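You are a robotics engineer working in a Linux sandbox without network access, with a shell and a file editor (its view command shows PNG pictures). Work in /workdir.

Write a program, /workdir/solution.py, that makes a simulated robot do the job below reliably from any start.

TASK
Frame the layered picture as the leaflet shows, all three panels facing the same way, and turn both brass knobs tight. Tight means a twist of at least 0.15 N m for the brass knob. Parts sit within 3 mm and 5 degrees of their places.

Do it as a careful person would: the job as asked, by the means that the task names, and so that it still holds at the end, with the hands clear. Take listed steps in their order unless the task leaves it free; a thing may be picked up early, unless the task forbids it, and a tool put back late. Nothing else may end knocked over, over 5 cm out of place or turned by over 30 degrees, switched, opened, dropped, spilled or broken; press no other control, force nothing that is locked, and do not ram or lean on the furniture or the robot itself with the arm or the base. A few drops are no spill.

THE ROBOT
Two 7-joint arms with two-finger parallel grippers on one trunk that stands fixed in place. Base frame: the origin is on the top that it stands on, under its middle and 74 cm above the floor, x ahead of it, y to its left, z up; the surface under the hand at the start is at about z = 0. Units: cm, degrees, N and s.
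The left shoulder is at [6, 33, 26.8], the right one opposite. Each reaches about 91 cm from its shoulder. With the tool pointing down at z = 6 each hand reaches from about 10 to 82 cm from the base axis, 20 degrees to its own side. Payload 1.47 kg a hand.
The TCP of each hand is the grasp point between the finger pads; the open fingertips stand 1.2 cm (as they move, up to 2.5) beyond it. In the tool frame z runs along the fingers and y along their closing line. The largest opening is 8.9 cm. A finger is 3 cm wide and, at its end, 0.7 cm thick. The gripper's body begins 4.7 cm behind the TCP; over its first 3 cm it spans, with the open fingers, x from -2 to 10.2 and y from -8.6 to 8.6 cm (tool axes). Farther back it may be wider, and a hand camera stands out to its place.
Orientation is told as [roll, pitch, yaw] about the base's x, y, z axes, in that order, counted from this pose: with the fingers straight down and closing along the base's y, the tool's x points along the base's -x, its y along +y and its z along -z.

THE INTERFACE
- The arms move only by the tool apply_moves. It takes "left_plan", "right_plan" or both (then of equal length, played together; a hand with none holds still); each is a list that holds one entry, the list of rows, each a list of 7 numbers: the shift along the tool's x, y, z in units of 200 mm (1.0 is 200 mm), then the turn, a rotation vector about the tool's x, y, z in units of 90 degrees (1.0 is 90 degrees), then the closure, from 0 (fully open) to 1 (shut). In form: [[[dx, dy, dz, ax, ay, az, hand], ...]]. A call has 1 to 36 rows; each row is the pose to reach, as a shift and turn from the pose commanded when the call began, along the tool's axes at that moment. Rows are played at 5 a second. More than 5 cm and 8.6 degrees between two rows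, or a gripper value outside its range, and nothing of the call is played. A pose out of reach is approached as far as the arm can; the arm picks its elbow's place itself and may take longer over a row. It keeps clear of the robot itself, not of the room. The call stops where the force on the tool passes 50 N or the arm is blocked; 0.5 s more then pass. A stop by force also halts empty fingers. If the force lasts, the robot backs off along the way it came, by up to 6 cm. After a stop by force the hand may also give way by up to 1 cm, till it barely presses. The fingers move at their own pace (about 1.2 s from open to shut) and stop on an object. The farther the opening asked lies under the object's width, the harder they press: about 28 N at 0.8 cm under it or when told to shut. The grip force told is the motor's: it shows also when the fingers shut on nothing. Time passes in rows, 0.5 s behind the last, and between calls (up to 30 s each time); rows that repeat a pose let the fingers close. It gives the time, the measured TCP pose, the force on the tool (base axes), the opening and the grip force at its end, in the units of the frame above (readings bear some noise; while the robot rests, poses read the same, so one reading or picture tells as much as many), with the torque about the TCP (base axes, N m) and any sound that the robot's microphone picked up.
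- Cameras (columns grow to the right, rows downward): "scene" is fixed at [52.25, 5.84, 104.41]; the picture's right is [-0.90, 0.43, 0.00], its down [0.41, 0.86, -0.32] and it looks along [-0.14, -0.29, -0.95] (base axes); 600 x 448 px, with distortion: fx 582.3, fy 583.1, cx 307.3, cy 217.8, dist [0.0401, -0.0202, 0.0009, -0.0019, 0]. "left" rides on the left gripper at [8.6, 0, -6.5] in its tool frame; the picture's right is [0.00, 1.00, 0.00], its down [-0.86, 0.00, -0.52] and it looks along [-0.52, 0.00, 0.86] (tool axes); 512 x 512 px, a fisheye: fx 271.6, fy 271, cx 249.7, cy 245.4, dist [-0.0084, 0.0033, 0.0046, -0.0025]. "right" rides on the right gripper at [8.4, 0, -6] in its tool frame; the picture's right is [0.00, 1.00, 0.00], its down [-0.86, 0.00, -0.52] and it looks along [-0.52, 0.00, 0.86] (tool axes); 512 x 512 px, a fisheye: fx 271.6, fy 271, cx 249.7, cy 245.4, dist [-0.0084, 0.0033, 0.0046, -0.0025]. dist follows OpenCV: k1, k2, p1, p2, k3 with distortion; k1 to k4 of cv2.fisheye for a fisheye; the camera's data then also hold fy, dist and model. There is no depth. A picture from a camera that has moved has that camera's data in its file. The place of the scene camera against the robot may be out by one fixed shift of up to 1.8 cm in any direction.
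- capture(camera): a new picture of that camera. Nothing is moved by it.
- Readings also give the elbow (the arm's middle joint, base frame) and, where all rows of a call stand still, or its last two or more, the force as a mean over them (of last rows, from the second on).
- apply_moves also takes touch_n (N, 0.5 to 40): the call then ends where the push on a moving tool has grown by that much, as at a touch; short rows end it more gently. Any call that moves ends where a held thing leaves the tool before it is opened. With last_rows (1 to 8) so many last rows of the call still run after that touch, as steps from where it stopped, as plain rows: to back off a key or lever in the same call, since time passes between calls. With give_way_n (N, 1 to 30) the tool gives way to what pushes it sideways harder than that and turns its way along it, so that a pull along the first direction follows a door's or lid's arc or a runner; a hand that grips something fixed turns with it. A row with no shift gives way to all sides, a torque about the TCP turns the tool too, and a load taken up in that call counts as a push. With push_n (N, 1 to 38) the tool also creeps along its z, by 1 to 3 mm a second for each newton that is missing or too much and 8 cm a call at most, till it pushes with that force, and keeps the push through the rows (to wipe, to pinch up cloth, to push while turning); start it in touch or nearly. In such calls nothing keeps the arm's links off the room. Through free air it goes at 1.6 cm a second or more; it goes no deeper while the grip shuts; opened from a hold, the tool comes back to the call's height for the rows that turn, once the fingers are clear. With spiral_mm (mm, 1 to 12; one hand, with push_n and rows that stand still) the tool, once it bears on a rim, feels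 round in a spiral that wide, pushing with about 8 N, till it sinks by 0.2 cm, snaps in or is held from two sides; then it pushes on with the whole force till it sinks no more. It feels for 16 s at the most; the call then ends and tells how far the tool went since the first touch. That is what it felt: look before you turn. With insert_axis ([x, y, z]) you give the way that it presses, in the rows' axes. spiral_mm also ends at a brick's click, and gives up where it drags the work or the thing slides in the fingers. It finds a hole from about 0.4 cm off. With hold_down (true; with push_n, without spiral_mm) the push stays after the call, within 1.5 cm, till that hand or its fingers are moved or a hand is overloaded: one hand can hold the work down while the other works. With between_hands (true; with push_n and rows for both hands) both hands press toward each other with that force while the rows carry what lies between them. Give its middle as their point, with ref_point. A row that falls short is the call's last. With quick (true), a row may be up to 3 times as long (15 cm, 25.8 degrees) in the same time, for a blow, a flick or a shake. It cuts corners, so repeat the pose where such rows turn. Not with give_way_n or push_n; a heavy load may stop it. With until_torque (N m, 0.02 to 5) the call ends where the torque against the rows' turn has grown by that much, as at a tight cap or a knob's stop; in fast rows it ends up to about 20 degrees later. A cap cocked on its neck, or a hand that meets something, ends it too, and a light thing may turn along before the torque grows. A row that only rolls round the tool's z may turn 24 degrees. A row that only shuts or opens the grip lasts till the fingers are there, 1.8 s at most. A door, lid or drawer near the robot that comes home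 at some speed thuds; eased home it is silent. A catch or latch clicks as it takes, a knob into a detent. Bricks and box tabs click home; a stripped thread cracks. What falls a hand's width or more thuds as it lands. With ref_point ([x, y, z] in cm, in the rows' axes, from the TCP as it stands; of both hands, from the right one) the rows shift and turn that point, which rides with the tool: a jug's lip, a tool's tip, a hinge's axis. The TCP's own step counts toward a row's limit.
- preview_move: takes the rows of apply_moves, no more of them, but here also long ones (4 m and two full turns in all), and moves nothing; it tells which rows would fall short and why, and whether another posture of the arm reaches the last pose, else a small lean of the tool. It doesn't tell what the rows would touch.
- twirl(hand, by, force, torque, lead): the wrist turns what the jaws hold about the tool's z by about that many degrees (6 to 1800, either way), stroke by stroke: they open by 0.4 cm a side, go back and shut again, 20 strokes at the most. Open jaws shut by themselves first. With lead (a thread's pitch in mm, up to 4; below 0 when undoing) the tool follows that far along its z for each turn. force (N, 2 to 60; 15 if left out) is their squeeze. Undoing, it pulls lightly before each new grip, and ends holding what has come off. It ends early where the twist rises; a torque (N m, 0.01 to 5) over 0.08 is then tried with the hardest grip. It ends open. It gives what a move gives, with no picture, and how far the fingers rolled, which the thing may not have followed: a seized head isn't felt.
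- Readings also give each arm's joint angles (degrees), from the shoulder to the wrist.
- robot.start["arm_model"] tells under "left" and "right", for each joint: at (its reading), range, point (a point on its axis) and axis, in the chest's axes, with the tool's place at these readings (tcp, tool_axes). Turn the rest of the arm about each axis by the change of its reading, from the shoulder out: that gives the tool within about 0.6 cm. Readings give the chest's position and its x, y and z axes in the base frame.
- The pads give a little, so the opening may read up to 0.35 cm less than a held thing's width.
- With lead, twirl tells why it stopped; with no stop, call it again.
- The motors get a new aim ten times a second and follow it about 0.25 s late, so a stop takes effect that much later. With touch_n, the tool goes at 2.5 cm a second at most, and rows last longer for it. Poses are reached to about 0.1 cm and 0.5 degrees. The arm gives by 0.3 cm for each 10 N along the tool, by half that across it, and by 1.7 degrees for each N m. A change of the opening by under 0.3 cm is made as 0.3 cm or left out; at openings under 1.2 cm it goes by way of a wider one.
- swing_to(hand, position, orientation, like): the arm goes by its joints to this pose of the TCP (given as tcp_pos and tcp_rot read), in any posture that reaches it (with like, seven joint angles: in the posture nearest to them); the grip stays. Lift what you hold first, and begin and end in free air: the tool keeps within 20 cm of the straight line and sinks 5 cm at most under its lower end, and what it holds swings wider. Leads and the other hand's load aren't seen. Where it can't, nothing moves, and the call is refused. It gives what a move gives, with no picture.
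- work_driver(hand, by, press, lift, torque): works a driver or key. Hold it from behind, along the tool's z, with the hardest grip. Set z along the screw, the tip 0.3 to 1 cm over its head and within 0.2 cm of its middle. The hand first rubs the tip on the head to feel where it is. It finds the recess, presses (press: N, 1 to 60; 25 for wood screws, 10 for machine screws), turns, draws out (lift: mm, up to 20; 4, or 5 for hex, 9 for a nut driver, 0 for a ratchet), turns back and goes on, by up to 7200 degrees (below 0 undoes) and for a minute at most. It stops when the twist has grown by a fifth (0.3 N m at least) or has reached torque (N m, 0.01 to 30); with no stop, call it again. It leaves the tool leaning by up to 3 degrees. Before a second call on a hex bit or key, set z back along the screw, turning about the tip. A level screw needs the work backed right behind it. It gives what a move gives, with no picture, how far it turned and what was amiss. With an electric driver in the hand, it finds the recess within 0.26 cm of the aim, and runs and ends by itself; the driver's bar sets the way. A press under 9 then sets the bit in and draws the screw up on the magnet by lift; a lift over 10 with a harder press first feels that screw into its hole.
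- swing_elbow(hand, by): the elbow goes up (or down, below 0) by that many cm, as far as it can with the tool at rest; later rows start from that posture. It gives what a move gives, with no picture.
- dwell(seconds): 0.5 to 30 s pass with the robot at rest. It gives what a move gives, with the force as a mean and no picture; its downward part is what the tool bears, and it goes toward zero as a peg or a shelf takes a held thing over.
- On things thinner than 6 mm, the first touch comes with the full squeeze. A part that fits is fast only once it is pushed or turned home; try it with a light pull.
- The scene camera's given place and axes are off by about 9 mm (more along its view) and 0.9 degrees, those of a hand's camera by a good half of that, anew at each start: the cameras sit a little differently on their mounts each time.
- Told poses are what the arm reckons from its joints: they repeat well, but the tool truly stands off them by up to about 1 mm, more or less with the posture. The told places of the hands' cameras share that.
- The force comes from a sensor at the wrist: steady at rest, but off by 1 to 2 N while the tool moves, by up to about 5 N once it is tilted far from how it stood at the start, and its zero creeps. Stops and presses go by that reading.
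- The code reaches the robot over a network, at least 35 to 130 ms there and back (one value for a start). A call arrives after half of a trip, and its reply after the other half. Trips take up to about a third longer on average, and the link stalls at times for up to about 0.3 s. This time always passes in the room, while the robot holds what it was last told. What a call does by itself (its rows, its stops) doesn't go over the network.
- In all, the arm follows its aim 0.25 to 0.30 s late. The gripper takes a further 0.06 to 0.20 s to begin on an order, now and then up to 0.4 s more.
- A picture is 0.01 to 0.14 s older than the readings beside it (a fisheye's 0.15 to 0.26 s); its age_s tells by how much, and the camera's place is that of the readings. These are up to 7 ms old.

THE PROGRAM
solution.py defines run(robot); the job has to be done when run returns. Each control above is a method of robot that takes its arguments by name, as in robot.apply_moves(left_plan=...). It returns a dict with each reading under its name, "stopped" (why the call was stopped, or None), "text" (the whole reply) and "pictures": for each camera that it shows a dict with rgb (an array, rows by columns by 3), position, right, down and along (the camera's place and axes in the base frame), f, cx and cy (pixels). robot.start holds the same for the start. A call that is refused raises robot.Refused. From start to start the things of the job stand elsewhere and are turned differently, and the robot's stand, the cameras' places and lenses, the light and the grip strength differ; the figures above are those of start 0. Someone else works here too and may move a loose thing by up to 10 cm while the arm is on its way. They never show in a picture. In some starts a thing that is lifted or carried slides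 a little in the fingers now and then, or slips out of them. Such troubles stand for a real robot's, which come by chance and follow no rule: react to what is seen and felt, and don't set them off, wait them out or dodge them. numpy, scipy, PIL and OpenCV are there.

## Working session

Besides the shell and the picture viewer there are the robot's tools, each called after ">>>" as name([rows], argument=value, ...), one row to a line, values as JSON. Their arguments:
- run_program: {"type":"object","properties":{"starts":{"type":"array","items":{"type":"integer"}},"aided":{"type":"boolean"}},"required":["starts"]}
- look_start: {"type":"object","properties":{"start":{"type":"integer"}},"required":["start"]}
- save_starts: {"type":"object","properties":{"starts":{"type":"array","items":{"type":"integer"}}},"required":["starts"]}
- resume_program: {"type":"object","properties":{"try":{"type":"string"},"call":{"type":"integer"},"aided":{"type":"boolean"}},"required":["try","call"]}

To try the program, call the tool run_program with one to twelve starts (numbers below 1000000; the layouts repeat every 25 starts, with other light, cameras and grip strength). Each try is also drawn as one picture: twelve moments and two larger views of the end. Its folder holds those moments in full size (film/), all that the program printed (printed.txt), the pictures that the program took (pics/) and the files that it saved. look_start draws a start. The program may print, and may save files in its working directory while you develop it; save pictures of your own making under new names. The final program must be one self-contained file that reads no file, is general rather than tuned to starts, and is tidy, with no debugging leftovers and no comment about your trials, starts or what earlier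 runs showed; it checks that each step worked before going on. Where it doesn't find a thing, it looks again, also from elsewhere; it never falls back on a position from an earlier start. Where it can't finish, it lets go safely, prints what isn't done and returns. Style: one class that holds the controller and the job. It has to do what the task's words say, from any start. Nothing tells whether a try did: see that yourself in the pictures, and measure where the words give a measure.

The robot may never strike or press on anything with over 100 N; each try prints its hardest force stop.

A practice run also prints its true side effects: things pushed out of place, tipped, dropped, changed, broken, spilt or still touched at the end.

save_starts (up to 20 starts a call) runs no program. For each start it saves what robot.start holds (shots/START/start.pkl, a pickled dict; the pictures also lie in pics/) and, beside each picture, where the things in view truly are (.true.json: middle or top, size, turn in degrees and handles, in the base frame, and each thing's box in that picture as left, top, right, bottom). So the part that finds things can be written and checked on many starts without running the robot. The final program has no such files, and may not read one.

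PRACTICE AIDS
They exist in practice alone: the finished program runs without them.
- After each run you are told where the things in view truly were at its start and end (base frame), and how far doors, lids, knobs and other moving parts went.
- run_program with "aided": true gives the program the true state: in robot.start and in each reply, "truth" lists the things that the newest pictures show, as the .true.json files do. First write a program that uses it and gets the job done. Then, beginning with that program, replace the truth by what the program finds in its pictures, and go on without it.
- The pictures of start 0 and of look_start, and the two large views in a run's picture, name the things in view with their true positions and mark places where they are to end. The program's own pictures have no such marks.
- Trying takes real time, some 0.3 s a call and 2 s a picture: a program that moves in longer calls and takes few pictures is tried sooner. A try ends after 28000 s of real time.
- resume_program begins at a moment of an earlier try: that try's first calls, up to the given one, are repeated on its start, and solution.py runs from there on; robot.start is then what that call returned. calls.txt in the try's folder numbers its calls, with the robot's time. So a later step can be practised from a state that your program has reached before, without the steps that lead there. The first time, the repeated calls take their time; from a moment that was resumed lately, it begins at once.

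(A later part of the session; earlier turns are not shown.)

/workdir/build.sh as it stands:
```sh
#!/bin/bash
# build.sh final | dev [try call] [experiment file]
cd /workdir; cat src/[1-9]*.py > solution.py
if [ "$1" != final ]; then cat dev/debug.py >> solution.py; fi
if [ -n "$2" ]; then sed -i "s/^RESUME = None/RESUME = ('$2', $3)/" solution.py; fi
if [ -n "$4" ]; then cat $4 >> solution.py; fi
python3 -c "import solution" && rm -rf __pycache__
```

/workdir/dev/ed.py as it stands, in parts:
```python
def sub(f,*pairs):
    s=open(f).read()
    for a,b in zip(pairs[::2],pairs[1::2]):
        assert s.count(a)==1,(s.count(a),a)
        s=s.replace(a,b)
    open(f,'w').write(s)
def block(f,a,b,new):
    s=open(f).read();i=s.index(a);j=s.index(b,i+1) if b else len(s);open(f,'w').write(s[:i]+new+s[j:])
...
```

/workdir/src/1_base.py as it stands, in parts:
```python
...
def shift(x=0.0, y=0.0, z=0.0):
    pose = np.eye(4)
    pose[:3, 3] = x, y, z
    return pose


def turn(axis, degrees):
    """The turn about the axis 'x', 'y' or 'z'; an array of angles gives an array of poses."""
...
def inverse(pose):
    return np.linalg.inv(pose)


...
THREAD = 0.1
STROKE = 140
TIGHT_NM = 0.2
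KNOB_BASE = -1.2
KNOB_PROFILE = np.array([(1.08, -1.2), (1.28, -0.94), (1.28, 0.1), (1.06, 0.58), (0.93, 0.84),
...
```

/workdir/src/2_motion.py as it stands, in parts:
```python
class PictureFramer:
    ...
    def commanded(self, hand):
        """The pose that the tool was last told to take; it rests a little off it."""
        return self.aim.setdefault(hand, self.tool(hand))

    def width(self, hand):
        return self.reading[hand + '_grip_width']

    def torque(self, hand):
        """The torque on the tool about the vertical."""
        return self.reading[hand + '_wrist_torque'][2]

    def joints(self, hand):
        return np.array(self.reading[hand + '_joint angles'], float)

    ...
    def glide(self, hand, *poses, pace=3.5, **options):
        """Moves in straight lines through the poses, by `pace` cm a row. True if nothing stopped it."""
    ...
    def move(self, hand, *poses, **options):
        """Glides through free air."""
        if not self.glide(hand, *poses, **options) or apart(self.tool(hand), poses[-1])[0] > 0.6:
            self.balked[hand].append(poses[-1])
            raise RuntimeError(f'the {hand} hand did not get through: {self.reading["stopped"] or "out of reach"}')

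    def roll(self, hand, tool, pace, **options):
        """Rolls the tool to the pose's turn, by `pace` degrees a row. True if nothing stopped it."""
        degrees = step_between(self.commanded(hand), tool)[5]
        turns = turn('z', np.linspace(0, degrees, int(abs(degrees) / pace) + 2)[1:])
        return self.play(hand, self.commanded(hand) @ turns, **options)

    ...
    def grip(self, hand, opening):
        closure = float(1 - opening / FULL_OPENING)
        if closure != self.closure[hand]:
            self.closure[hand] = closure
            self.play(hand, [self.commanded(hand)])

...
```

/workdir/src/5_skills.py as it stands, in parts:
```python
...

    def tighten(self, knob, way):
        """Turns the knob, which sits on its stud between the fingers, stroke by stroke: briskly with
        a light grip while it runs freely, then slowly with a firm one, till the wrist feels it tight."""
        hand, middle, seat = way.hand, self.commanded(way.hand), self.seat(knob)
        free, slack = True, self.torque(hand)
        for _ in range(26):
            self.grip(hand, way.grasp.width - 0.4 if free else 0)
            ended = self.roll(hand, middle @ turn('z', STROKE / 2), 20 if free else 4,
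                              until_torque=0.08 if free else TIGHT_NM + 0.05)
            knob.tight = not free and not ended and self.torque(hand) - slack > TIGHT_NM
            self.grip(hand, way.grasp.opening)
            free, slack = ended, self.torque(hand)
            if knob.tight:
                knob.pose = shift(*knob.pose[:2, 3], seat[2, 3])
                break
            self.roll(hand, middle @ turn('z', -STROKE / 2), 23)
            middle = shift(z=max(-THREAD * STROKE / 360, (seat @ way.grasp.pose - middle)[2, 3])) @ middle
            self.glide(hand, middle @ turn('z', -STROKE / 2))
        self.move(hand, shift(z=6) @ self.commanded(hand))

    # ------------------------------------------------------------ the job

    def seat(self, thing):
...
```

```bash
cd /workdir && cat src/3_vision.py
```

```text
    # ------------------------------------------------------------ seeing

    def snap(self, hand):
        """A picture from the hand's camera, taken once the arm has come to rest."""
        self.note(self.robot.dwell(seconds=0.5))
        return self.make_view(hand, self.robot.capture(camera=hand)['pictures'][hand])

    def make_view(self, hand, picture):
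        if hand not in self.mount:
            axes = Rotation.from_matrix(np.column_stack([picture[name] for name in ('right', 'down', 'along')]))
            self.mount[hand] = inverse(self.tool(hand)) @ make_pose(picture['position'], axes.as_matrix())
        gripper = place_boxes(self.tool(hand), grown(gripper_boxes(self.width(hand))[:10], 0.12))
        robot = np.vstack([gripper, grown(TRUNK, 0.5), column_boxes(hand), self.arm_solid(OTHER[hand]),
                           arm_boxes(hand, self.joints(hand))])
        rows, columns = np.indices(picture['rgb'].shape[:2])
        inside = np.hypot(columns - picture['cx'], rows - picture['cy']) < 1.05 * picture['f']
        inside = cv2.erode(inside.astype(np.uint8), np.ones((9, 9)), borderValue=0)
        return Record(hand=hand, lens=picture, tool=self.tool(hand), robot=robot, inside=inside,
                      light=None, materials=None)

    def camera(self, view):
        return view.tool @ self.mount[view.hand]

    def nearest_views(self, views, point, count):
        """Those of the views that show the point best, the very best last."""
        def cost(view):
            camera = self.camera(view)
            screens = np.vstack([view.robot] + [solid_of(t) for t in self.all_of('leaflet')])
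            unseen = (not sample(view.inside, project(view.lens, camera, point[None]))[0]
                      or hidden(point[None], camera[:3, 3], screens)[0])
            return np.linalg.norm(camera[:3, 3] - point) + 1000 * unseen + 25 * (view.hand not in self.calibrated)
        return sorted(views, key=cost, reverse=True)[-count:]

    def look_round(self, points, distance, ignore=(), hands=HANDS, spin=0.0):
        """Gives one view of the points after the other, from different sides. With spin, the hand
        is also turned differently for each."""
        middle, options = points.mean(0), []
        for hand in sorted(hands, key=lambda hand: hand in self.parked):
            tools = np.array([
                flat_pose(*middle, yaw) @ TOOL_DOWN @ turn('y', lean)
                @ shift(*(-distance * scale * unit(np.array([x, y, 1])) - self.mount[hand][:3, 3]))
                for yaw in range(0, 360, 30) for lean in (-20, 0, 20) for x in (0.1, -0.5) for y in (-0.5, 0, 0.5)
                for scale in (1, 1.35)])
            costs, postures = self.postures(hand, [tools], self.hand_solid(hand), self.obstacles(hand), 3)
            eyes, screens = (tools @ self.mount[hand])[:, :3, 3], self.obstacles(hand, ignore)
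            for k in np.nonzero(costs < np.inf)[0]:
                unseen = hidden(points, eyes[k], np.vstack([screens, column_boxes(hand)]))
                costs[k] += 4 * unseen.mean() + 2 * (np.linalg.norm(eyes[k] - middle) / distance - 1)
            options.append((np.sort(costs)[30], hand, tools, eyes, costs, postures))
            if options[-1][0] < 1.5:
                break
        _, hand, tools, eyes, costs, postures = min(options, key=lambda option: option[0])
        if len(hands) > 1:
            self.calibrate(hand)
        while costs.min() < np.inf:
            k = np.argmin(costs + np.linalg.norm(postures - self.joints(hand), axis=1) / 200)
            self.travel(hand, postures[k])
            yield self.snap(hand)
            costs += 2 * ramp(angle_between(eyes - middle, eyes[k] - middle), 60, 5)
            costs += spin * ramp(angle_between(tools[:, :3, 0], tools[k, :3, 0]), 150, 0)
        raise RuntimeError('there is no place to look from')

    def find_edges(self, thing, view, camera, reach, screens):
        """Looks for the thing's edges within `reach` pixels of where its pose puts them."""
        shape = SHAPES[thing.kind]
        eye = place(inverse(thing.pose), camera[:3, 3])
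        rows = np.vstack([shape.edges] + round_edges(thing.kind, eye))
        sight = unit(eye - rows[:, :3])
        first, second = np.sum(rows[:, 6:9] * sight, 1) > 0, np.sum(rows[:, 9:12] * sight, 1) > 0
        crease = first & second
        contrast = np.where(crease, rows[:, 13], rows[:, 12]).astype(int)
        inward = -rows[:, 9:12] - rows[:, 6:9] * ~crease[:, None]
        across = unit(np.cross(sight, rows[:, 3:6]))
        across *= np.where(np.sum(across * inward, 1) < 0, -1, 1)[:, None]
        points = place(thing.pose, rows[:, :3])
        across, along = across @ thing.pose[:3, :3].T, rows[:, 3:6] @ thing.pose[:3, :3].T
        pixel, ahead, inner = project(view.lens, camera, np.stack(
            [points, points + 0.01 * along, points + 0.01 * across]))
        seen = (first | second) & (contrast != NONE) & (sample(view.inside, pixel) > 0)
        if thing.kind != 'knob':
            screens = np.vstack([screens, grown(solid_of(thing), -0.03)])
        if seen.any():
            seen[seen] = ~hidden(points[seen], camera[:3, 3], np.vstack([screens, view.robot]))
        if not seen.any():
            return None
        pixel, contrast, tangent = pixel[seen], contrast[seen], (ahead - pixel)[seen] * 100
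        weight = np.minimum(np.linalg.norm(tangent, axis=1), 16) * rows[seen, 14] / 10
        tangent = unit(tangent)
        normal = tangent[:, ::-1] * (1, -1)
        scale = np.sum((inner[seen] - pixel) * normal, 1) * 100
        normal *= np.sign(scale)[:, None]

        if view.light is None:
            view.light = cv2.GaussianBlur((view.lens['rgb'] / np.float32(255)) ** np.float32(2.2), (0, 0), 0.7)
        steps = np.arange(-np.ceil(reach) - 2, np.ceil(reach) + 2.1, 0.5)
        line = pixel[:, None] + steps[:, None] * normal[:, None]
        profile = sum(sample(view.light, line + k * tangent[:, None], cv2.INTER_CUBIC) for k in (-1.5, 0, 1.5)) / 3
        slope = np.linalg.norm(profile[:, 4:-2] - profile[:, 2:-4], axis=2)
        tone = np.log(np.maximum(profile, 0) + 0.004) / 2.2
        jump, steps = tone[:, 7:-1] - tone[:, 1:-7], steps[4:-4]
        jump = np.where((contrast == ANY)[:, None], 0.7 * np.linalg.norm(jump, axis=2),
                        np.maximum(np.sum(jump * CONTRAST[contrast][:, None], 2), 0))
        before, here, after = slope[:, :-2], slope[:, 1:-1], slope[:, 2:]
        strength = jump ** 2 / (jump ** 2 + 0.12 ** 2) * ((here >= before) & (here > after))
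        best = np.arange(len(pixel)), (strength * np.exp(-(steps / reach) ** 2)).argmax(1)
        bend = np.minimum(before[best] - 2 * here[best] + after[best], -1e-9)
        offset = steps[best[1]] + np.clip(0.25 * (before[best] - after[best]) / bend, -0.25, 0.25)
        return Record(points=points[seen], gain=across[seen] * np.abs(scale)[:, None], offset=offset,
                      strength=strength[best], weight=weight, faint=(crease[seen] & (contrast == ANY)))

    def fit(self, thing, views, reaches=(8, 5, 3, 2, 1.5), slack=LOOSE, calibrate=()):
        """Moves the thing with all that sits in it, and the mounts of the cameras to calibrate, till
        its edges lie on those in the views. Each view but the last may be a little off as a whole,
        as the arm's readings are.

        Gives the weight of the edges in sight (seen), the share of them that was met (match), and
        the weight of those met less a part of those missed (evidence).
        """
        members = self.family(thing)
        screens = [grown(np.vstack([boxes()] + [solid_of(t) for t in self.others([member])]), -0.08)
                   for member in members]
        pivot = (thing.pose if thing.kind in PANELS and slack is not LOOSE else
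                 self.tool(thing.hand) @ shift(z=PAD_MIDDLE) if thing.hand else shift(*middle_of(thing)))
        tools = [view.tool for view in views]
        errors = [(0.4, 0.4) if view.hand not in {*self.calibrated, *calibrate} else
                  (0.001, 0.001) if view is views[-1] and not calibrate else (0.045, 0.07) for view in views]
        spread = np.r_[slack, (1, 1, 1, 0.7, 0.7, 0.7) * len(calibrate), np.repeat(errors, 3)]
        moved = np.zeros(len(spread))
        for reach in reaches:
            normal, right, tally = np.diag(spread ** -2.0), -moved / spread ** 2, np.zeros(3)
            for (member, screen), (k, view) in itertools.product(zip(members, screens), enumerate(views)):
                camera = tools[k] @ self.mount[view.hand]
                edges = self.find_edges(member, view, camera, reach, screen)
                if edges is None:
                    continue
                blocks = {0: (pivot, 1), 1 + len(calibrate) + k: (tools[k], -1)}
                if view.hand in calibrate:
                    blocks[1 + calibrate.index(view.hand)] = (camera, -1)
                columns = np.concatenate([6 * block + np.arange(6) for block in blocks])
                slopes = np.hstack([sign * part @ frame[:3, :3] for frame, sign in blocks.values() for part in (
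                    edges.gain, np.radians(np.cross(edges.points - frame[:3, 3], edges.gain)))])
                weight = edges.weight * edges.strength / (max(0.4, reach / 2.5) ** 2 + edges.offset ** 2)
                normal[np.ix_(columns, columns)] += slopes.T @ (slopes * weight[:, None])
                right[columns] += slopes.T @ (weight * edges.offset)
                met, plain = edges.strength * np.exp(-(edges.offset / 1.2) ** 2), edges.weight * ~edges.faint
                tally += plain.sum(), plain @ met, edges.weight @ (met - np.where(edges.faint, 0.15, 0.35))
            change = np.linalg.solve(normal, right)
            moved += change
            steps = iter(change.reshape(-1, 6))
            self.relocate(thing, pivot @ twist(next(steps)) @ inverse(pivot) @ thing.pose)
            for hand in calibrate:
                self.mount[hand] = self.mount[hand] @ twist(next(steps))
            tools = [tool @ twist(next(steps)) for tool in tools]
        return Record(seen=tally[0], match=tally[1] / (tally[0] + 1), evidence=tally[2], pose=thing.pose)

    def best_fit(self, thing, poses, views, *settings):
        """Fits the thing from each of the poses and keeps the fit with most evidence. Its lead tells
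        how far it is ahead of the next."""
        fits = []
        for pose in poses:
            self.relocate(thing, pose)
            fits.append(self.fit(thing, views, *settings))
        fits.sort(key=lambda fit: -fit.evidence)
        fits[0].lead = fits[0].evidence - fits[min(1, len(fits) - 1)].evidence
        self.relocate(thing, fits[0].pose)
        return fits[0]

    def refresh(self, thing, view):
        """Corrects the pose of a thing, which may have been moved or have slid, by one new view.
        False if the view shows that it isn't there."""
        before, pads = thing.pose, view.tool @ shift(z=PAD_MIDDLE)
        if not thing.hand:
            slack, starts, reaches = FLAT, [before], (16, 11, 7, 5, 3, 2, 1.5)
        elif thing.kind in (*PANELS, 'knob'):
            slack, starts, reaches = LEVEL, [before @ shift(x) for x in np.arange(-1.5, 1.6, 0.25)], (8, 5, 3, 2, 1.5)
        else:
            slack, reaches = GRIPPED, (10, 6, 4, 3, 2, 1.5)
            starts = [pads @ shift(x, 0, z) @ turn('y', angle) @ inverse(pads) @ before
                      for x in (0, -0.7, 0.7) for z in (0, 0.7) for angle in range(-15, 16, 5)]
        near = self.best_fit(thing, [before], [view], reaches[-4 if thing.hand else -3:], np.minimum(slack, KNOWN))
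        far = self.best_fit(thing, starts, [view], reaches, slack)
        if near.seen < (25 if thing.kind in ('plinth', 'rack') else 6):
            self.relocate(thing, before)
            return True
        fit = far if far.match > max(near.match + 0.06, 0.45) and far.evidence > near.evidence + 1 else near
        self.relocate(thing, fit.pose)
        if thing.hand:
            thing.hold = inverse(view.tool) @ thing.pose
        return fit.match > (0.28 if thing.kind == 'knob' else 0.33 if thing.hand else 0.4)

    def plan_map(self, views, names, height, screens=()):
        """For each cell of the grid at this height, the share of the views that show these materials."""
        points = np.dstack([GRID, np.full(GRID.shape[:2], height, np.float32)])
        shown, total = np.zeros((2,) + GRID.shape[:2], np.float32)
        for view in views:
            camera, usable = self.camera(view), view.inside.copy()
            for box in corners(np.vstack([view.robot, *screens])):
                outline = project(view.lens, camera, ((box[:, None] + box) / 2).reshape(-1, 3))
                if sample(view.inside, outline).any():
                    cv2.fillConvexPoly(usable, cv2.convexHull(outline.astype(np.int32)), 0)
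            pixels = project(view.lens, camera, points)
            weight = sample(usable, pixels) * (2500 / np.sum((points - np.float32(camera[:3, 3])) ** 2, -1)) ** 1.5
            shown += weight * sample(self.material(view, names), pixels) / 255
            total += weight
        return shown / (total + 0.05)

    def material(self, view, names):
        if view.materials is None:
            view.materials = materials(view.lens['rgb'])
        return np.max([view.materials[name] for name in names], axis=0)

    def footprint(self, solid, margin):
        """The grid's cells that lie under the boxes."""
        mask = np.zeros(GRID.shape[:2], np.uint8)
        for box in corners(grown(solid, margin)):
            cells = np.round((box[:, :2] - GRID[0, 0]) / CELL).astype(np.int32)
            cv2.fillConvexPoly(mask, cv2.convexHull(cells), 1)
        return mask > 0

    def open_map(self, views, names, height, without=()):
        """A plan map of the table that leaves out the leaflet, the frame and the known things of some kinds."""
        screens = [solid_of(t)[:2] for t in self.all_of('leaflet')] + [solid_of(t) for t in self.things if t.done]
        plan = self.plan_map(views, names, height, [grown(solid, 0.7) for solid in screens])
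        for thing in self.all_of(*without):
            plan[self.footprint(solid_of(thing), 0.4)] *= 0.3
        return plan * self.table

    # ------------------------------------------------------------ finding the things

    def find(self, kind, views):
        """Looks in the views for one more thing of this kind, and adds it to the known ones."""
        propose, reaches, slack, least = {
            'leaflet': (self.leaflet_poses, (20, 14, 10, 6, 4, 3, 2), FLAT, 0.25),
            'plinth': (self.plinth_poses, (12, 8, 5, 3, 2, 1.5), FLAT, 0.4),
            'rack': (self.rack_poses, (12, 8, 5, 3, 2, 1.5), FLAT, 0.25),
            'board': (self.board_poses, (12, 8, 5, 3, 2, 1.5), FLAT, 0.2),
            'rail': (self.rail_poses, (8, 5, 3, 2, 1.5), LOOSE, 0.45),
            'post': (self.post_poses, (10, 7, 5, 3, 2, 1.5), LOOSE, 0.4),
            'knob': (self.knob_poses, (8, 5, 3, 2, 1.5), LOOSE, 0.35),
        }.get(kind, (self.panel_poses, (5, 3, 2, 1.5), SLOTTED, 0.35))
        fits, goals = [], self.goals(kind) if kind in self.steps_left()[:1] else []
        for poses in [*propose(views, kind), *([spot_pose(goal, goal.poses[0])] for goal in goals)]:
            thing = new_thing(kind, poses[0])
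            fit = self.best_fit(thing, poses, self.nearest_views(views, middle_of(thing), 6), reaches, slack)
            if all(np.linalg.norm(middle_of(thing) - middle_of(twin)) > 1.8 for twin in self.all_of(kind)):
                fits.append(fit)
        fits = [fit for fit in fits if fit.match > least]
        if not fits:
            return None
        best = max(fits, key=lambda fit: fit.evidence / (fit.seen + 20))
        racks = [rack for rack in self.all_of('rack') for slot in SLOTS
                 if kind in PANELS and np.all(np.less(apart(rack.pose @ slot, best.pose), (1, 10)))]
        self.things.append(new_thing(kind, best.pose, *racks))
        return self.things[-1]

    def leaflet_poses(self, views, _):
        layers = []
        for height in (5, 13, 22):
            filled = ramp(self.plan_map(views, ['table', 'floor', 'wood'], height), 0.3, 0.1)
            filled *= ramp(self.plan_map(views, ['pale'], height), 0.15, 0.4)
            y = -9.9 + height * np.tan(np.radians(30))
            layers.append((filled, [(0.33, 0, y + 1, 40, 2), (-0.2, 0, y - 4, 40, 3),
                                    (-0.06, 25, y, 4, 2), (-0.06, -25, y, 4, 2)]))
        return [[flat_pose(x, y, 0, yaw)] for x, y, yaw in best_matches(layers, range(0, 360, 6), 0, 3, 2, 6)]

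    def plinth_poses(self, views, _):
        layers = [(self.open_map(views, ['pale'], PLINTH_TOP), framed(25, 8.5))]
        return [[flat_pose(x, y, 0, yaw)] for x, y, yaw in best_matches(layers, range(0, 180, 6), 0.2, 2, 2)]

    def rack_poses(self, views, _):
        layers = [(self.open_map(views, ['wood', *PANELS], 1.5), framed(21.5, 16, 2, 1.0)),
                  (self.open_map(views, ['meadow', 'sky'], 6), [(1, 0, 0, 20, 14)])]
        return [[flat_pose(x, y, 0, yaw + k) for k in (0, 90)]
                for x, y, yaw in best_matches(layers, range(0, 180, 6), 0.2, 4, 2, 6)]

    def board_poses(self, views, _):
        plan = self.open_map(views, ['wood', 'brass'], 0.8, ['rack']) + 0.5 * self.open_map(views, ['black'], 2)
        return [[flat_pose(x, y, 0, yaw + k) for k in (0, 90, 180, 270)]
                for x, y, yaw in best_matches([(plan, framed(25, 22, 2, 1.0))], range(0, 180, 6), 0.2, 2, 2)]

    def rail_poses(self, views, _):
        layers = [(self.open_map(views, ['black'], 2, ['rack']), framed(22.6, 4.6))]
        return [[flat_pose(x, y, z, yaw) for z in (1.2, 2.4)]
                for x, y, yaw in best_matches(layers, range(0, 180, 4), 0.35, 3)]

    def post_poses(self, views, _):
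        known = ['rail', 'post']
        upright = np.min([self.open_map(views, ['black'], z, known) for z in (5, 9, 13)], axis=0)
        for x, y, _ in best_matches([(upright, [(1, 0, 0, 2, 2), (-0.5, 0, 0, 10, 10)])], [0], 0.25, 4):
            yield [flat_pose(x, y, 2.1, yaw) @ shift(-0.2) for yaw in range(0, 180, 30)]
        lying = self.open_map(views, ['black'], 2.5, known)
        for x, y, yaw in best_matches([(lying, framed(12.5, 4.6))], range(0, 180, 6), 0.3, 3):
            yield [flat_pose(x, y, z, yaw + k) @ turn('y', -90) @ shift(-0.2, 0, -POST_HEIGHT / 2)
                   for k in (0, 180) for z in (1.5, 3.3)]

    def knob_poses(self, views, _):
        layers = [(self.open_map(views, ['brass'], 1.8, ['knob']), [(1, 0, 0, 2, 2), (-0.5, 0, 0, 6, 6)])]
        return [[pose_along((x, y, 1.7), axis, X) for axis in (Z, X, -X, Y, -Y)]
                for x, y, _ in best_matches(layers, [0], 0.2, 4)]

    def panel_poses(self, views, _):
        return [[rack.pose @ slot] for rack in self.all_of('rack') for slot in self.free_slots(rack)]

    def free_slots(self, rack):
        """The poses that a panel can have in the rack's empty slots."""
        taken = [(inverse(rack.pose) @ panel.pose)[:3, 3] for panel in self.all_of(*PANELS)]
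        return [slot for slot in SLOTS if all(np.linalg.norm(slot[:3, 3] - point) > 2 for point in taken)]

    def find_table(self, views):
        """Finds the table's strip and its bare parts. The wall rises along the edge behind the leaflet."""
        self.bare = self.open_map(views, ['table'], 0) > 0.5
        backs = (self.all_of('leaflet')[0].pose @ turn('z', np.arange(-45, 45)))[:, :3, 1]
        depths = np.arange(-150, 150)
        profiles = np.array([np.histogram(GRID[self.bare] @ back[:2], depths)[0] for back in backs], np.float32)
        profiles = cv2.blur(profiles, (5, 1))
        best = np.sum((profiles[:, 6:] - profiles[:, :-6]) ** 2, 1).argmax()
        front, rear = depths[np.nonzero(profiles[best] > 0.25 * profiles[best].max())[0][[0, -1]]]
        depth = GRID @ backs[best, :2]
        self.wall = place_boxes(pose_along((0, 0, 0), Z, backs[best]), boxes(rear, rear + 50, -200, 200, 0, 200))
        reach = np.min([np.linalg.norm(GRID - SHOULDER[hand][:2], axis=-1) for hand in HANDS], 0)
        self.table = (depth > front - 4) & (depth < rear) & (reach < 92) & (reach > 6)
        self.bare &= self.table
```

```bash
cd /workdir && cat src/4_job.py; cat dev/debug.py dev/ed.py dev/off.py lg.sh
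```

```text
    # ------------------------------------------------------------ the survey

    def survey(self):
        """Looks the table over from high up and finds the things on it."""
        for hand in ('left', 'right'):
            self.move(hand, shift(z=42 - self.tool(hand)[2, 3]) @ self.tool(hand))
        views = []
        for spin in (0, 30, -30):
            views += self.overview(self.swing, spin)
            if self.map_table(views):
                return
        raise RuntimeError('the plinth and the leaflet were not both found')

    def overview(self, go, spin):
        """Gives views of the whole table, with the hands turned by `spin`; `go` takes an arm to a posture."""
        for hand, *stop in SURVEY:
            tools = self.ready_pose(hand, *stop)[None] @ turn('z', spin)
            (cost,), (posture,) = self.postures(hand, [tools], self.hand_solid(hand), self.obstacles(hand), 1)
            if cost < np.inf:
                go(hand, posture)
                yield self.snap(hand)

    def map_table(self, views):
        """Finds the table and the things in the views. False if the leaflet or the plinth is missing."""
        self.things = []
        if not self.find('leaflet', views):
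            return False
        self.find_table(views)
        if not self.find('plinth', views):
            return False
        self.fit(self.plinth, views, (10, 6, 4, 3, 2, 1.5), FLAT, HANDS)
        self.calibrated = {'right'}
        for kind in ('rack', 'sky', 'hills', 'meadow', 'board', 'rail', 'post', 'post', 'knob', 'knob'):
            self.find(kind, views)
        for panel in self.all_of(*PANELS):
            self.face(panel, views)
        self.calibrated = set()
        return True

    def find_again(self, thing, views):
        """Looks in the views for a thing that has left its place. True if it was found."""
        known, self.things = self.things, self.others(self.family(thing))
        found = self.find(thing.kind, views)
        self.things = known
        if found:
            turns = (0, 180) if thing.kind in ('plinth', 'rack') else (0,)
            self.relocate(thing, min(found.pose @ turn('z', turns), key=lambda pose: apart(pose, thing.pose)[1]))
            thing.base = found.base
        return found is not None

    def search(self, thing):
        """Looks for a thing that isn't where it was thought to be: round that place, then all over
        the table, then round each of the other things."""
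        def round_about(other, count):
            return itertools.islice(self.look_round(middle_of(other) * (1, 1, 0) + circle(0, 2, 10), 32), count)

        nearby, views = round_about(thing, 4), []
        for more in (itertools.islice(nearby, 2), nearby, self.overview(self.travel, 20),
                     *(round_about(other, 3) for other in self.all_of('board', 'plinth', 'rack'))):
            views += more
            if self.find_again(thing, views):
                return
        raise RuntimeError(f'the {thing.kind} was not found')

    def locate(self, thing):
        """Makes sure where the thing is."""
        for _ in range(3):
            if self.examine(thing):
                return
            self.search(thing.base if thing.base and not self.examine(thing.base) else thing)
        raise RuntimeError(f'the {thing.kind} could not be made out')

    def next_of(self, kind):
        """A thing of this kind that isn't in the frame yet; one that lies comes before one that stands."""
        if all(thing.done for thing in self.all_of(kind)):
            landmark = self.next_of('rack') if kind in PANELS else (self.all_of('board') or [self.plinth])[0]
            missing = new_thing(kind, landmark.pose)
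            self.search(missing)
            self.things.append(missing)
        return min((thing for thing in self.all_of(kind) if not thing.done), key=lambda thing: thing.pose[2, 2])

    def calibrate(self, hand):
        """Finds how the hand's camera sits on its mount, from views of the plinth."""
        if hand in self.calibrated:
            return
        self.calibrated.add(hand)
        for _ in range(3):
            mount = self.mount[hand]
            looks = self.look_round(corners(solid_of(self.plinth))[0, 1::2], 22, [self.plinth], [hand], 2.0)
            if self.fit(self.plinth, list(itertools.islice(looks, 4)), (10, 6, 4, 3, 2, 1.5), FLAT, (hand,)).match > 0.5:
                return
            self.mount[hand] = mount
            self.search(self.plinth)
        self.calibrated.remove(hand)
        raise RuntimeError(f'the {hand} camera could not be calibrated')

    # ------------------------------------------------------------ places

    def goals(self, kind):
        """The places in the frame that are open to a part of this kind."""
        plinth, top = self.plinth, PLINTH_TOP + POST_HEIGHT
        if kind == 'rail':
            poses = [flat_pose(0, 0, top + RAIL_HEIGHT / 2, yaw) for yaw in (0, 180)]
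            return [new_spot(plinth, poses, STUD_TOP - POST_HEIGHT, final=True)]
        if kind in PANELS:
            groove = shift(0, (PANELS.index(kind) - 1) * GROOVE_PITCH, PLINTH_TOP)
            spots = [new_spot(plinth, [turn('z', yaw) @ groove], POST_HEIGHT, (0, 1, 2, 4), final=True)
                     for yaw in (0, 180)]
            return [spot for spot in spots if all(apart(spot_pose(spot, spot.poses[0]), panel.pose)[1] < 90
                                                  for panel in self.all_of(*PANELS) if panel.done)]
        if kind == 'post':
            spots = [new_spot(plinth, [turn('z', yaw) @ shift(-SOCKET, 0, PLINTH_TOP)], TENON, final=True)
                     for yaw in (0, 180)]
        else:
            spots = [new_spot(plinth, shift(x, 0, top + RAIL_HEIGHT - KNOB_BASE) @ SPINS, 1.0, final=True)
                     for x in (SOCKET, -SOCKET)]
        return [spot for spot in spots if all(apart(spot_pose(spot, spot.poses[0]), twin.pose)[0] > 5
                                              for twin in self.all_of(kind) if twin.done)]

    def rests(self, thing):
        """The places where a part may be put down to be grasped anew."""
        if thing.kind in PANELS:
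            return [new_spot(rack, [slot], RACK_TOP - RACK_FLOOR)
                    for rack in self.all_of('rack') for slot in self.free_slots(rack)]
        places = [flat_pose(x, y, 0, yaw) for x, y in self.bare_places(thing) for yaw in range(0, 360, 45)]
        if thing.kind == 'rail':
            return [new_spot(None, [pose @ shift(z=RAIL_HEIGHT / 2)]) for pose in places]
        if thing.kind == 'knob':
            return [knob_spot(pose, tilt) for pose in places[::8] for tilt in (0, 90)]
        return [new_spot(goal.base, [goal.poses[0] @ turn('z', 180)], TENON) for goal in self.goals('post')] + [
            new_spot(None, [pose @ shift(z=1) @ turn('y', side) @ shift(-0.2, 0, -POST_HEIGHT / 2)])
            for pose in places for side in (90, -90)]

    def bare_places(self, thing):
        """Places on the bare table, near the plinth, with room for the thing and the hand."""
        bare = self.bare & ~self.footprint(np.vstack([TRUNK] + [solid_of(t) for t in self.others([thing])]), 0)
        room = cv2.distanceTransform(bare.astype(np.uint8), cv2.DIST_L2, 5) * CELL
        needed = np.linalg.norm(corners(solid_of(thing)) - middle_of(thing), axis=-1).max()
        reach = np.min([np.abs(np.linalg.norm(GRID - SHOULDER[hand][:2], axis=-1) - 45) for hand in HANDS], 0)
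        near = np.min([np.linalg.norm(GRID - point[:2], axis=-1) for point in (0 * X, *SHOULDER.values())], 0)
        cost = (np.maximum(reach - 15, 0) + np.maximum(24 - near, 0)
                + np.linalg.norm(GRID - self.plinth.pose[:2, 3], axis=-1) / 10)
        score = np.where(room > needed, np.minimum(room, needed + 8) - cost, -np.inf)
        places = []
        while len(places) < 2 and score.max() > -np.inf:
            places.append(GRID[np.unravel_index(score.argmax(), score.shape)].astype(float))
            score[np.linalg.norm(GRID - places[-1], axis=-1) < 15] = -np.inf
        return places

    def source(self, thing):
        """The place where the thing is now."""
        if in_rack(thing):
            slot = inverse(thing.base.pose) @ slot_of(thing)
            leans = np.array([0, -3, 3, -6, 6, -8, 8])
            return new_spot(thing.base, slot @ turn('x', leans), RACK_TOP - RACK_FLOOR, costs=np.abs(leans) / 7)
        depth = TENON if thing.kind == 'post' and thing.pose[2, 2] > 0.9 else 0
        for goal in self.goals(thing.kind):
            offset = (thing.pose - spot_pose(goal, goal.poses[0]))[:3, 3]
            if np.linalg.norm(offset[:2]) < (3.5 if thing.kind in PANELS else 1) and offset[2] > -0.5:
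                depth = max(depth, goal.depth - offset[2], 0.5)
        if thing.kind == 'knob':
            thing.pose = pose_along(thing.pose[:3, 3], thing.pose[:3, 2], Z)
        return new_spot(thing, SPINS if thing.kind == 'knob' else [np.eye(4)], depth)


# ======================= DEV ONLY =======================
import pickle, time, traceback, os
np.set_printoptions(precision=2, suppress=True, linewidth=200)
RESUME = None
LOG = []
def log(*a):
    with open('log.txt', 'a') as f: print(*a, file=f)
import builtins
def print(*a, file=None):
    builtins.print(*a, file=file)
    if file is None: log('!!', *a)
class Spy:
    def __init__(s, robot): s.r = robot; s.start = robot.start; s.Refused = robot.Refused; s.n = RESUME[1] if RESUME else 0; s.truth = {}; s.pics = 0
    def __getattr__(s, name):
        def call(**k):
            s.n += 1
            try: r = getattr(s.r, name)(**k)
            except s.r.Refused as e:
                s.n -= 1; log(f'   #{s.n} {name} REFUSED {str(e)[:300]}', np.round(k.get('like', [])), np.round(k.get('position', []))); raise
            if 'truth' in r: s.truth = r['truth']
            h = k.get('hand') or next((x[:-5] for x in k if x.endswith('_plan')), None)
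            if name == 'capture': s.pics += 1
            if h and name != 'preview_move':
                o = {a: b for a, b in k.items() if not a.endswith('_plan') and a not in ('hand', 'position', 'orientation', 'like')}
                dev = np.abs(np.array(r[h + '_joint angles']) - k['like']).max() if 'like' in k else 0
                log(f"   #{s.n} t{r['time_s']:.0f} {name[:5]} {h[0]} {o or ''} p{np.array(r[h + '_tcp_pos'])} F{np.round(r[h + '_wrist_force'], 1)} w{r[h + '_grip_width']}",
                    f"UNLIKE {np.round(k['like'])} {np.round(r[h + '_joint angles'])}" if dev > 12 else '', 'STOP ' + r['stopped'].replace('the force on the tool changed by as much as was asked','touch').split('; the commanded')[0][:200] if r['stopped'] else '',
                    *[f'{a}={b}' for a, b in r.items() if a not in s.start and a not in ('stopped', 'text', 'truth') and 'mean force' not in a and 'joints allow' not in a and not a.startswith('stopped')])
                if 'until_torque' in k: log('       torque', r[h + '_wrist_torque'], np.round(r[h + '_joint angles']))
                if name == 'twirl' or 'spiral_mm' in k: log('      ', [l for l in r['text'].split('\n') if not l.startswith(('left_', 'right_', 'chest', 'time'))], r[h + '_wrist_torque'])
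            return r
        return call
class Dev(PictureFramer):
    def err(s, t):
        c = [u for u in s.robot.truth if t.kind in u['name'].split()[-1:] + u['name'].split()[:1]]
        if not c: return ''
        u = min(c, key=lambda u: np.linalg.norm(middle_of(t) - u['centre']))
        return f"err{middle_of(t) - u['centre']} tilt {angle_between(t.pose[:3, 2], Z):.1f}/{u['tilt']}"
    def note(s, r):
        ok = super().note(r)
        for t in s.things:
            if t.hand and s.robot.truth and 'pictures' not in r or t.hand and s.robot.truth and not r['pictures']: log('         held', s.err(t))
        return ok
    def state(s): return {k: v for k, v in s.__dict__.items() if k != 'robot'}
    def snap(s, hand):
        v = super().snap(hand); os.makedirs('st', exist_ok=True)
        pickle.dump((s.state(), v), open(f'st/v{s.robot.n}.pkl', 'wb')); return v
    def refresh(s, t, view):
        b = t.pose; ok = super().refresh(t, view); a = t.pose
        f = s.fit(t, [view], (2,), (1e-4,) * 6)
        log(f'  #{s.robot.n} refresh {t.kind} {ok} m{f.match:.2f} seen{f.seen:.0f}', step_between(b, a), s.err(t)); return ok
    def best_fit(s, *a, **k):
        s.last_fit = super().best_fit(*a, **k); return s.last_fit
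    def examine(s, t):
        ok = super().examine(t); f = s.last_fit
        log(f' #{s.robot.n} examine {t.kind} {ok} m{f.match:.2f} lead{f.lead:.1f}', middle_of(t), s.err(t)); return ok
    def pick(s, t, w):
        log(f' #{s.robot.n} pick {t.kind} {w.hand} cost{w.cost:.1f} lean{angle_between((spot_pose(w.spot, w.pose) @ w.grasp.pose)[:3, 2], -Z):.0f}', w.joints.round(), 'grasp', w.grasp.pose[:3, 3], w.grasp.pose[:3, 2]); return super().pick(t, w)
    def put(s, t, w):
        pickle.dump((s.state(), t, w), open(f'st/p{s.robot.n}.pkl', 'wb'))
        log(f' #{s.robot.n} put {t.kind} final={w.spot.final} cost{w.cost:.1f} lean{angle_between((spot_pose(w.spot, w.pose) @ w.grasp.pose)[:3, 2], -Z):.0f}', w.joints.round()); return super().put(t, w)
    def find_again(s, t, views):
        ok = super().find_again(t, views); log(f' #{s.robot.n} find_again {t.kind} {len(views)} {ok}', middle_of(t), s.err(t)); return ok
    def calibrate(s, h):
        if h not in s.calibrated: super().calibrate(h); log(' calibrated', h, s.mount[h][:3, 3], s.err(s.all_of('plinth')[0]))
    def survey(s):
        if not s.things:
            super().survey(); log('survey', *[f'{t.kind}{s.err(t)[3:].split(" tilt")[0]}' for t in s.things])
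    def level_out(s, t): log(f' #{s.robot.n} level_out'); return super().level_out(t)
    def install(s, kind):
        os.makedirs('st', exist_ok=True); pickle.dump(s.state(), open(f'st/s{s.robot.n}.pkl', 'wb'))
        log(f"#{s.robot.n} INSTALL {kind} t{s.reading['time_s']:.0f}"); return super().install(kind)
def run(robot):
    F = Dev(Spy(robot)); t0 = time.time(); os.makedirs('st', exist_ok=True)
    try:
        if RESUME:
            d = f'/workdir/runs/{RESUME[0]}/st/'
            if os.path.exists(d + f's{RESUME[1]}.pkl'): F.__dict__.update(pickle.load(open(d + f's{RESUME[1]}.pkl', 'rb')))
            if RESUME[0].startswith('009') and F.things:
                for p in F.all_of(*PANELS): p.base, = F.all_of('rack')
                for p in F.things: p.misses = 0
            for p in F.things: vars(p).setdefault('failed', []); vars(p).setdefault('tight', False)
            F.balked = {h: [] for h in HANDS}
            if F.things and 'experiment' in globals(): return experiment(F)
            if not F.things:
                st, t, w = pickle.load(open(d + f'p{RESUME[1]}.pkl', 'rb')); F.__dict__.update(st)
                if 'experiment' in globals(): return experiment(F, t, w)
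                F.put(t, w)
        F.run()
    except Exception: log(traceback.format_exc()); print(traceback.format_exc().splitlines()[-1])
    print('done', sum(t.done for t in F.things), 'calls', F.robot.n, 'pics', F.robot.pics, 'real', round(time.time() - t0), 'cpu', round(time.process_time()))
def sub(f,*pairs):
    s=open(f).read()
    for a,b in zip(pairs[::2],pairs[1::2]):
        assert s.count(a)==1,(s.count(a),a)
        s=s.replace(a,b)
    open(f,'w').write(s)
def block(f,a,b,new):
    s=open(f).read();i=s.index(a);j=s.index(b,i+1) if b else len(s);open(f,'w').write(s[:i]+new+s[j:])
B,M,V,J,K,D='src/1_base.py','src/2_motion.py','src/3_vision.py','src/4_job.py','src/5_skills.py','dev/debug.py'
import sys,glob,pickle,time,os
sys.path.insert(0,'/workdir')
import numpy as np,cv2
from mont import mont
np.set_printoptions(precision=2,suppress=True,linewidth=170)
open('/tmp/sol.py','w').write(''.join(open(f).read() for f in sorted(glob.glob('/workdir/src/[1-9]*.py'))))
exec(compile(open('/tmp/sol.py').read(),'/tmp/sol.py','exec'))
class Dummy:
    start={}
def overlay(F,view,things=None,scale=2,size=None,gamma=.7):
    cam=F.camera(view);things=things or F.things
    c=np.array([256,200.]) if size is None else project(view.lens,cam,middle_of(things[0])[None])[0].clip(60,450)
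    size=size or (int(512*scale),int(400*scale))
    M=np.array([[scale,0,size[0]/2-scale*c[0]],[0,scale,size[1]/2-scale*c[1]]],float)
    im=cv2.warpAffine((255*(view.lens['rgb'][:,:,::-1]/255.)**gamma).astype(np.uint8),M,size,flags=cv2.INTER_CUBIC)
    for t in things:
        e=F.find_edges(t,view,cam,2,grown(np.vstack([boxes()]+[solid_of(u) for u in F.things if u is not t]),-.08))
        if e is None: continue
        for p,o,s in zip(project(view.lens,cam,e.points)@M[:,:2].T+M[:,2],e.offset,e.strength):
            cv2.circle(im,tuple(np.round(p).astype(int)),1,(0,255,0) if abs(o)<1 and s>.4 else (0,0,255),-1)
    return im
def survey(d):
    F=PictureFramer(Dummy);V=[]
    for r in pickle.load(open(d+'/log.pkl','rb')):
        (h,c),=r['pictures'].items();F.reading=r['reading']
        V.append(F.make_view(h,c))
    return F,V
def load(run,n):
    st,v=pickle.load(open(glob.glob(f'/workdir/runs/{run}*/st/v{n}.pkl')[0],'rb'));F=PictureFramer(Dummy);F.__dict__.update(st);return F,v
def views(run): return sorted(int(os.path.basename(f)[1:-4]) for f in glob.glob(f'/workdir/runs/{run}*/st/v*.pkl'))
#!/bin/bash
# lg.sh run [all|mid]: short log
for d in /workdir/runs/$1*; do echo "== $(basename $d)"; if [ "$2" = all ]; then cat $d/log.txt; elif [ "$2" = mid ]; then grep -vE "swing . +p|apply . +p|^ +torque|^ +held|^ +\[" $d/log.txt; else grep -vE " swing | apply |REFUSED|^ +held|^ +\[| twirl |^ +torque" $d/log.txt; fi | grep -v '^  File\|^     *[~^]' | sed -E 's/ +/ /g; s/\[ /[/g; s/ \]/]/g; s/stopped in row/row/; s/ \((right|left) hand\)//; s/-?0\.( |\])/0\1/g; s/([ [-])0\./\1./g; s/ True//; s/refresh/ref/' | cut -c1-230; done
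```

```bash
cd /workdir && ls runs | tail -8; grep -n "until_torque" -A1 runs/031*/log.txt | sed -n 30,75p | cut -c1-260; cat dev/e7.py
```

```text
027_start410
027_start413
027_start414
027_start415
028_start404
029_start404
030_start404
031_start404
--
128:   #407 t668 apply r {'until_torque': 0.08} p[ 48.8  -37.9   19.74] F[0.2 0.7 0.1] w2.56  
129-       torque [-0.03, 0.07, 0.0] [ -9.  -5.   2. 128.   0.  57. 108.]
--
134:   #412 t676 apply r {'until_torque': 0.08} p[ 48.79 -37.89  19.69] F[0.7 0.2 0.1] w2.59  
135-       torque [-0.09, -0.01, 0.02] [ -9.  -5.   2. 128.   0.  57. 108.]
--
140:   #417 t684 apply r {'until_torque': 0.08} p[ 48.83 -37.92  19.69] F[0.4 1.2 0. ] w2.59  
141-       torque [-0.02, 0.07, 0.05] [ -8.  -5.   2. 128.   0.  57. 108.]
--
146:   #422 t692 apply r {'until_torque': 0.08} p[ 48.83 -37.87  19.69] F[0.2 1.1 0.1] w2.56  
147-       torque [-0.06, 0.06, 0.01] [ -8.  -5.   2. 128.   0.  57. 108.]
--
152:   #427 t700 apply r {'until_torque': 0.08} p[ 48.81 -37.93  19.67] F[-0.1  0.6 -0.1] w2.48  
153-       torque [-0.06, 0.03, 0.04] [ -8.  -5.   2. 128.   0.  57. 108.]
--
158:   #432 t708 apply r {'until_torque': 0.08} p[ 48.77 -37.89  19.66] F[-0.5  0.8  0.1] w2.52  
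159-       torque [-0.09, 0.01, 0.04] [ -8.  -5.   2. 128.   0.  57. 108.]
--
164:   #437 t714 apply r {'until_torque': 0.08} p[ 48.84 -37.87  19.73] F[0.3 0.8 0.1] w2.56  STOP stopped in row 3 (right hand): the torque grew by the amount asked
165-       torque [-0.02, 0.03, 0.05] [ -3.  -5.  -4. 128.  -0.  57. -21.]
--
170:   #442 t721 apply r {'until_torque': 0.25} p[ 48.82 -37.88  19.71] F[0.3 0.7 0.1] w2.48  STOP stopped in row 6 (right hand): the torque grew by the amount asked
171-       torque [-0.06, 0.07, -0.03] [ -3.  -5.  -4. 128.  -0.  57. -14.]
--
176:   #447 t727 apply r {'until_torque': 0.25} p[ 48.85 -37.86  19.68] F[1.  0.4 0.2] w2.48  STOP stopped in row 7 (right hand): the torque grew by the amount asked
177-       torque [-0.02, 0.0, -0.12] [ -3.  -6.  -3. 128.  -0.  56. -13.]
--
182:   #452 t734 apply r {'until_torque': 0.25} p[ 48.83 -37.87  19.68] F[0.7 0.4 0.1] w2.48  STOP stopped in row 8 (right hand): the torque grew by the amount asked
183-       torque [-0.03, 0.01, -0.11] [ -3.  -5.  -3. 128.  -0.  57. -10.]
--
188:   #457 t741 apply r {'until_torque': 0.25} p[ 48.81 -37.86  19.68] F[-0.1  0.1  0.1] w2.48  STOP stopped in row 8 (right hand): the torque grew by the amount asked
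189-       torque [-0.02, 0.01, 0.05] [ -3.  -5.  -3. 128.  -0.  57.  -8.]
--
194:   #462 t747 apply r {'until_torque': 0.25} p[ 48.84 -37.83  19.76] F[0.  0.2 0.1] w2.48  STOP stopped in row 8 (right hand): the torque grew by the amount asked
195-       torque [-0.04, 0.02, 0.05] [ -3.  -5.  -3. 128.  -0.  57.  -8.]
--
200:   #467 t754 apply r {'until_torque': 0.25} p[ 48.83 -37.87  19.74] F[0.1 0.6 0.2] w2.48  STOP stopped in row 8 (right hand): the torque grew by the amount asked
201-       torque [-0.04, 0.03, 0.04] [ -3.  -5.  -3. 128.  -0.  57.  -7.]
--
206:   #472 t761 apply r {'until_torque': 0.25} p[ 48.83 -37.86  19.72] F[0.  0.3 0.3] w2.48  STOP stopped in row 8 (right hand): the torque grew by the amount asked
207-       torque [-0.04, 0.0, 0.02] [ -3.  -5.  -3. 128.  -0.  57.  -8.]
--
212:   #477 t768 apply r {'until_torque': 0.25} p[ 48.85 -37.85  19.7 ] F[0.  0.  0.4] w2.48  STOP stopped in row 8 (right hand): the torque grew by the amount asked
213-       torque [0.0, -0.01, 0.02] [ -3.  -5.  -3. 128.  -0.  57.  -8.]
--
def experiment(F):
    h='right';t=max(F.all_of('knob'),key=lambda t:t.pose[0,3]);F.locate(t)
    T=F.transfers(t,F.source(t),[knob_spot(shift(34,-50),0)],GRASPS['knob'])[0];F.pick(t,T.pick);F.put(t,T.put);F.locate(t)
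    src=F.source(t);W=[w for p in src.poses for w in F.ways(t,new_spot(t,[p]),h,GRASPS['knob'][:1])]
    w=min(W,key=lambda w:w.cost+abs(w.joints[6]-104)/20);F.reach_for(t,w)
    def show(*a): log('RESULT',*a,F.joints(h),F.reading['right_elbow'],F.reading['right_tcp_rot'][2],F.reading.get('fingers rolled'),F.reading.get('strokes'),F.reading['time_s'],F.reading['stopped'])
    show('start')
    for by in (30,60,100,100,100,160,160,160,320,480,800):
        F.note(F.robot.twirl(hand=h,by=by,force=20,torque=.25,lead=0.01));show(by)
    F.aim[h],F.closure[h]=F.tool(h),None;F.grip(h,3.9)
    for a in (-100,100,-100,100,-100,100):
        s=F.commanded(h);F.play(h,[s@turn('z',a*k/5) for k in range(1,6)]);show('rows',a)
```

```bash
cd /workdir && python3 - <<'E'
exec(open('/workdir/dev/ed.py').read())
block(K,"    def tighten(","    # ------------------------------------------------------------ the job",'''    def tighten(self, knob, way):
        """Turns the knob, which sits on its stud between the fingers, stroke by stroke: briskly with
        a light grip till it binds, then slowly with a firm one, till the wrist has twice felt it tight."""
        hand, middle, seat = way.hand, self.commanded(way.hand), self.seat(knob)
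        stops = 0
        for _ in range(26):
            self.grip(hand, 0 if stops else way.grasp.width - 0.4)
            if self.width(hand) < way.grasp.width - 0.3:
                break
            self.roll(hand, middle @ turn('z', STROKE / 2), 4 if stops else 20, until_torque=TIGHT_NM if stops else 0.08)
            stops = stops + 1 if 'torque' in (self.reading['stopped'] or '') else 0
            self.grip(hand, way.grasp.opening)
            knob.tight = stops == 3
            if knob.tight:
                break
            self.roll(hand, middle @ turn('z', -STROKE / 2), 23)
            middle = shift(z=max(-THREAD * STROKE / 360, (seat @ way.grasp.pose - middle)[2, 3])) @ middle
            self.glide(hand, middle @ turn('z', -STROKE / 2))
        knob.pose = middle @ inverse(way.grasp.pose)
        self.move(hand, shift(z=6) @ self.commanded(hand))

''')
sub(B,"TIGHT_NM = 0.2\n","TIGHT_NM = 0.25\n")
block(M,"    def torque(","    def joints(","")
E
./build.sh dev 027_start404 303
```

```text
(no output)
```

>>> resume_program(try="027_start404", call=303, aided=true)

```text
start 404: the program ran to its end; ended at 935 s after 285 calls; force stops 0; side effects: none; picture: runs/032_start404/film.png
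truly, at the start (base frame, cm): picture plinth middle [39.4, -35.4, 1.4], turned 165.0 degrees; frame post middle [67.8, -69.1, 1.8], turned 116.0 degrees; frame post middle [51.2, -52.3, 1.8], turned -45.0 degrees; frame rail middle [46.0, -71.0, 1.5], turned 128.0 degrees; meadow panel middle [17.0, -21.5, 3.7], turned -43.0 degrees; hills panel middle [13.5, -25.3, 5.4], turned -43.0 degrees; sky panel middle [20.6, -17.7, 7.2], turned -43.0 degrees; brass knob middle [45.8, -58.8, 2.0], turned 124.0 degrees; brass knob middle [55.5, -60.1, 2.0], turned -46.0 degrees; leaflet middle [44.3, -6.7, 13.3], turned -44.0 degrees; moulding board middle [56.5, -64.7, 1.3], turned -45.0 degrees; panel rack middle [17.0, -21.5, 1.2], turned -43.0 degrees
truly, at the end (base frame, cm): picture plinth middle [39.4, -35.4, 1.4], turned 165.0 degrees; frame post middle [30.2, -33.0, 9.6], turned 165.0 degrees; frame post middle [48.6, -37.8, 9.6], turned -15.0 degrees; frame rail middle [39.4, -35.5, 16.1], turned 165.0 degrees; meadow panel middle [39.8, -34.1, 5.5], turned 165.0 degrees; hills panel middle [39.4, -35.4, 7.2], turned 165.0 degrees; sky panel middle [39.0, -36.8, 9.0], turned 166.0 degrees; brass knob middle [30.0, -33.0, 18.1], turned 88.0 degrees; brass knob middle [48.7, -37.9, 18.1], turned 33.0 degrees; leaflet middle [44.3, -6.7, 13.3], turned -44.0 degrees
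The picture is framed and both knobs are tight.
done 8 calls 588 pics 20 real 821 cpu 62
```

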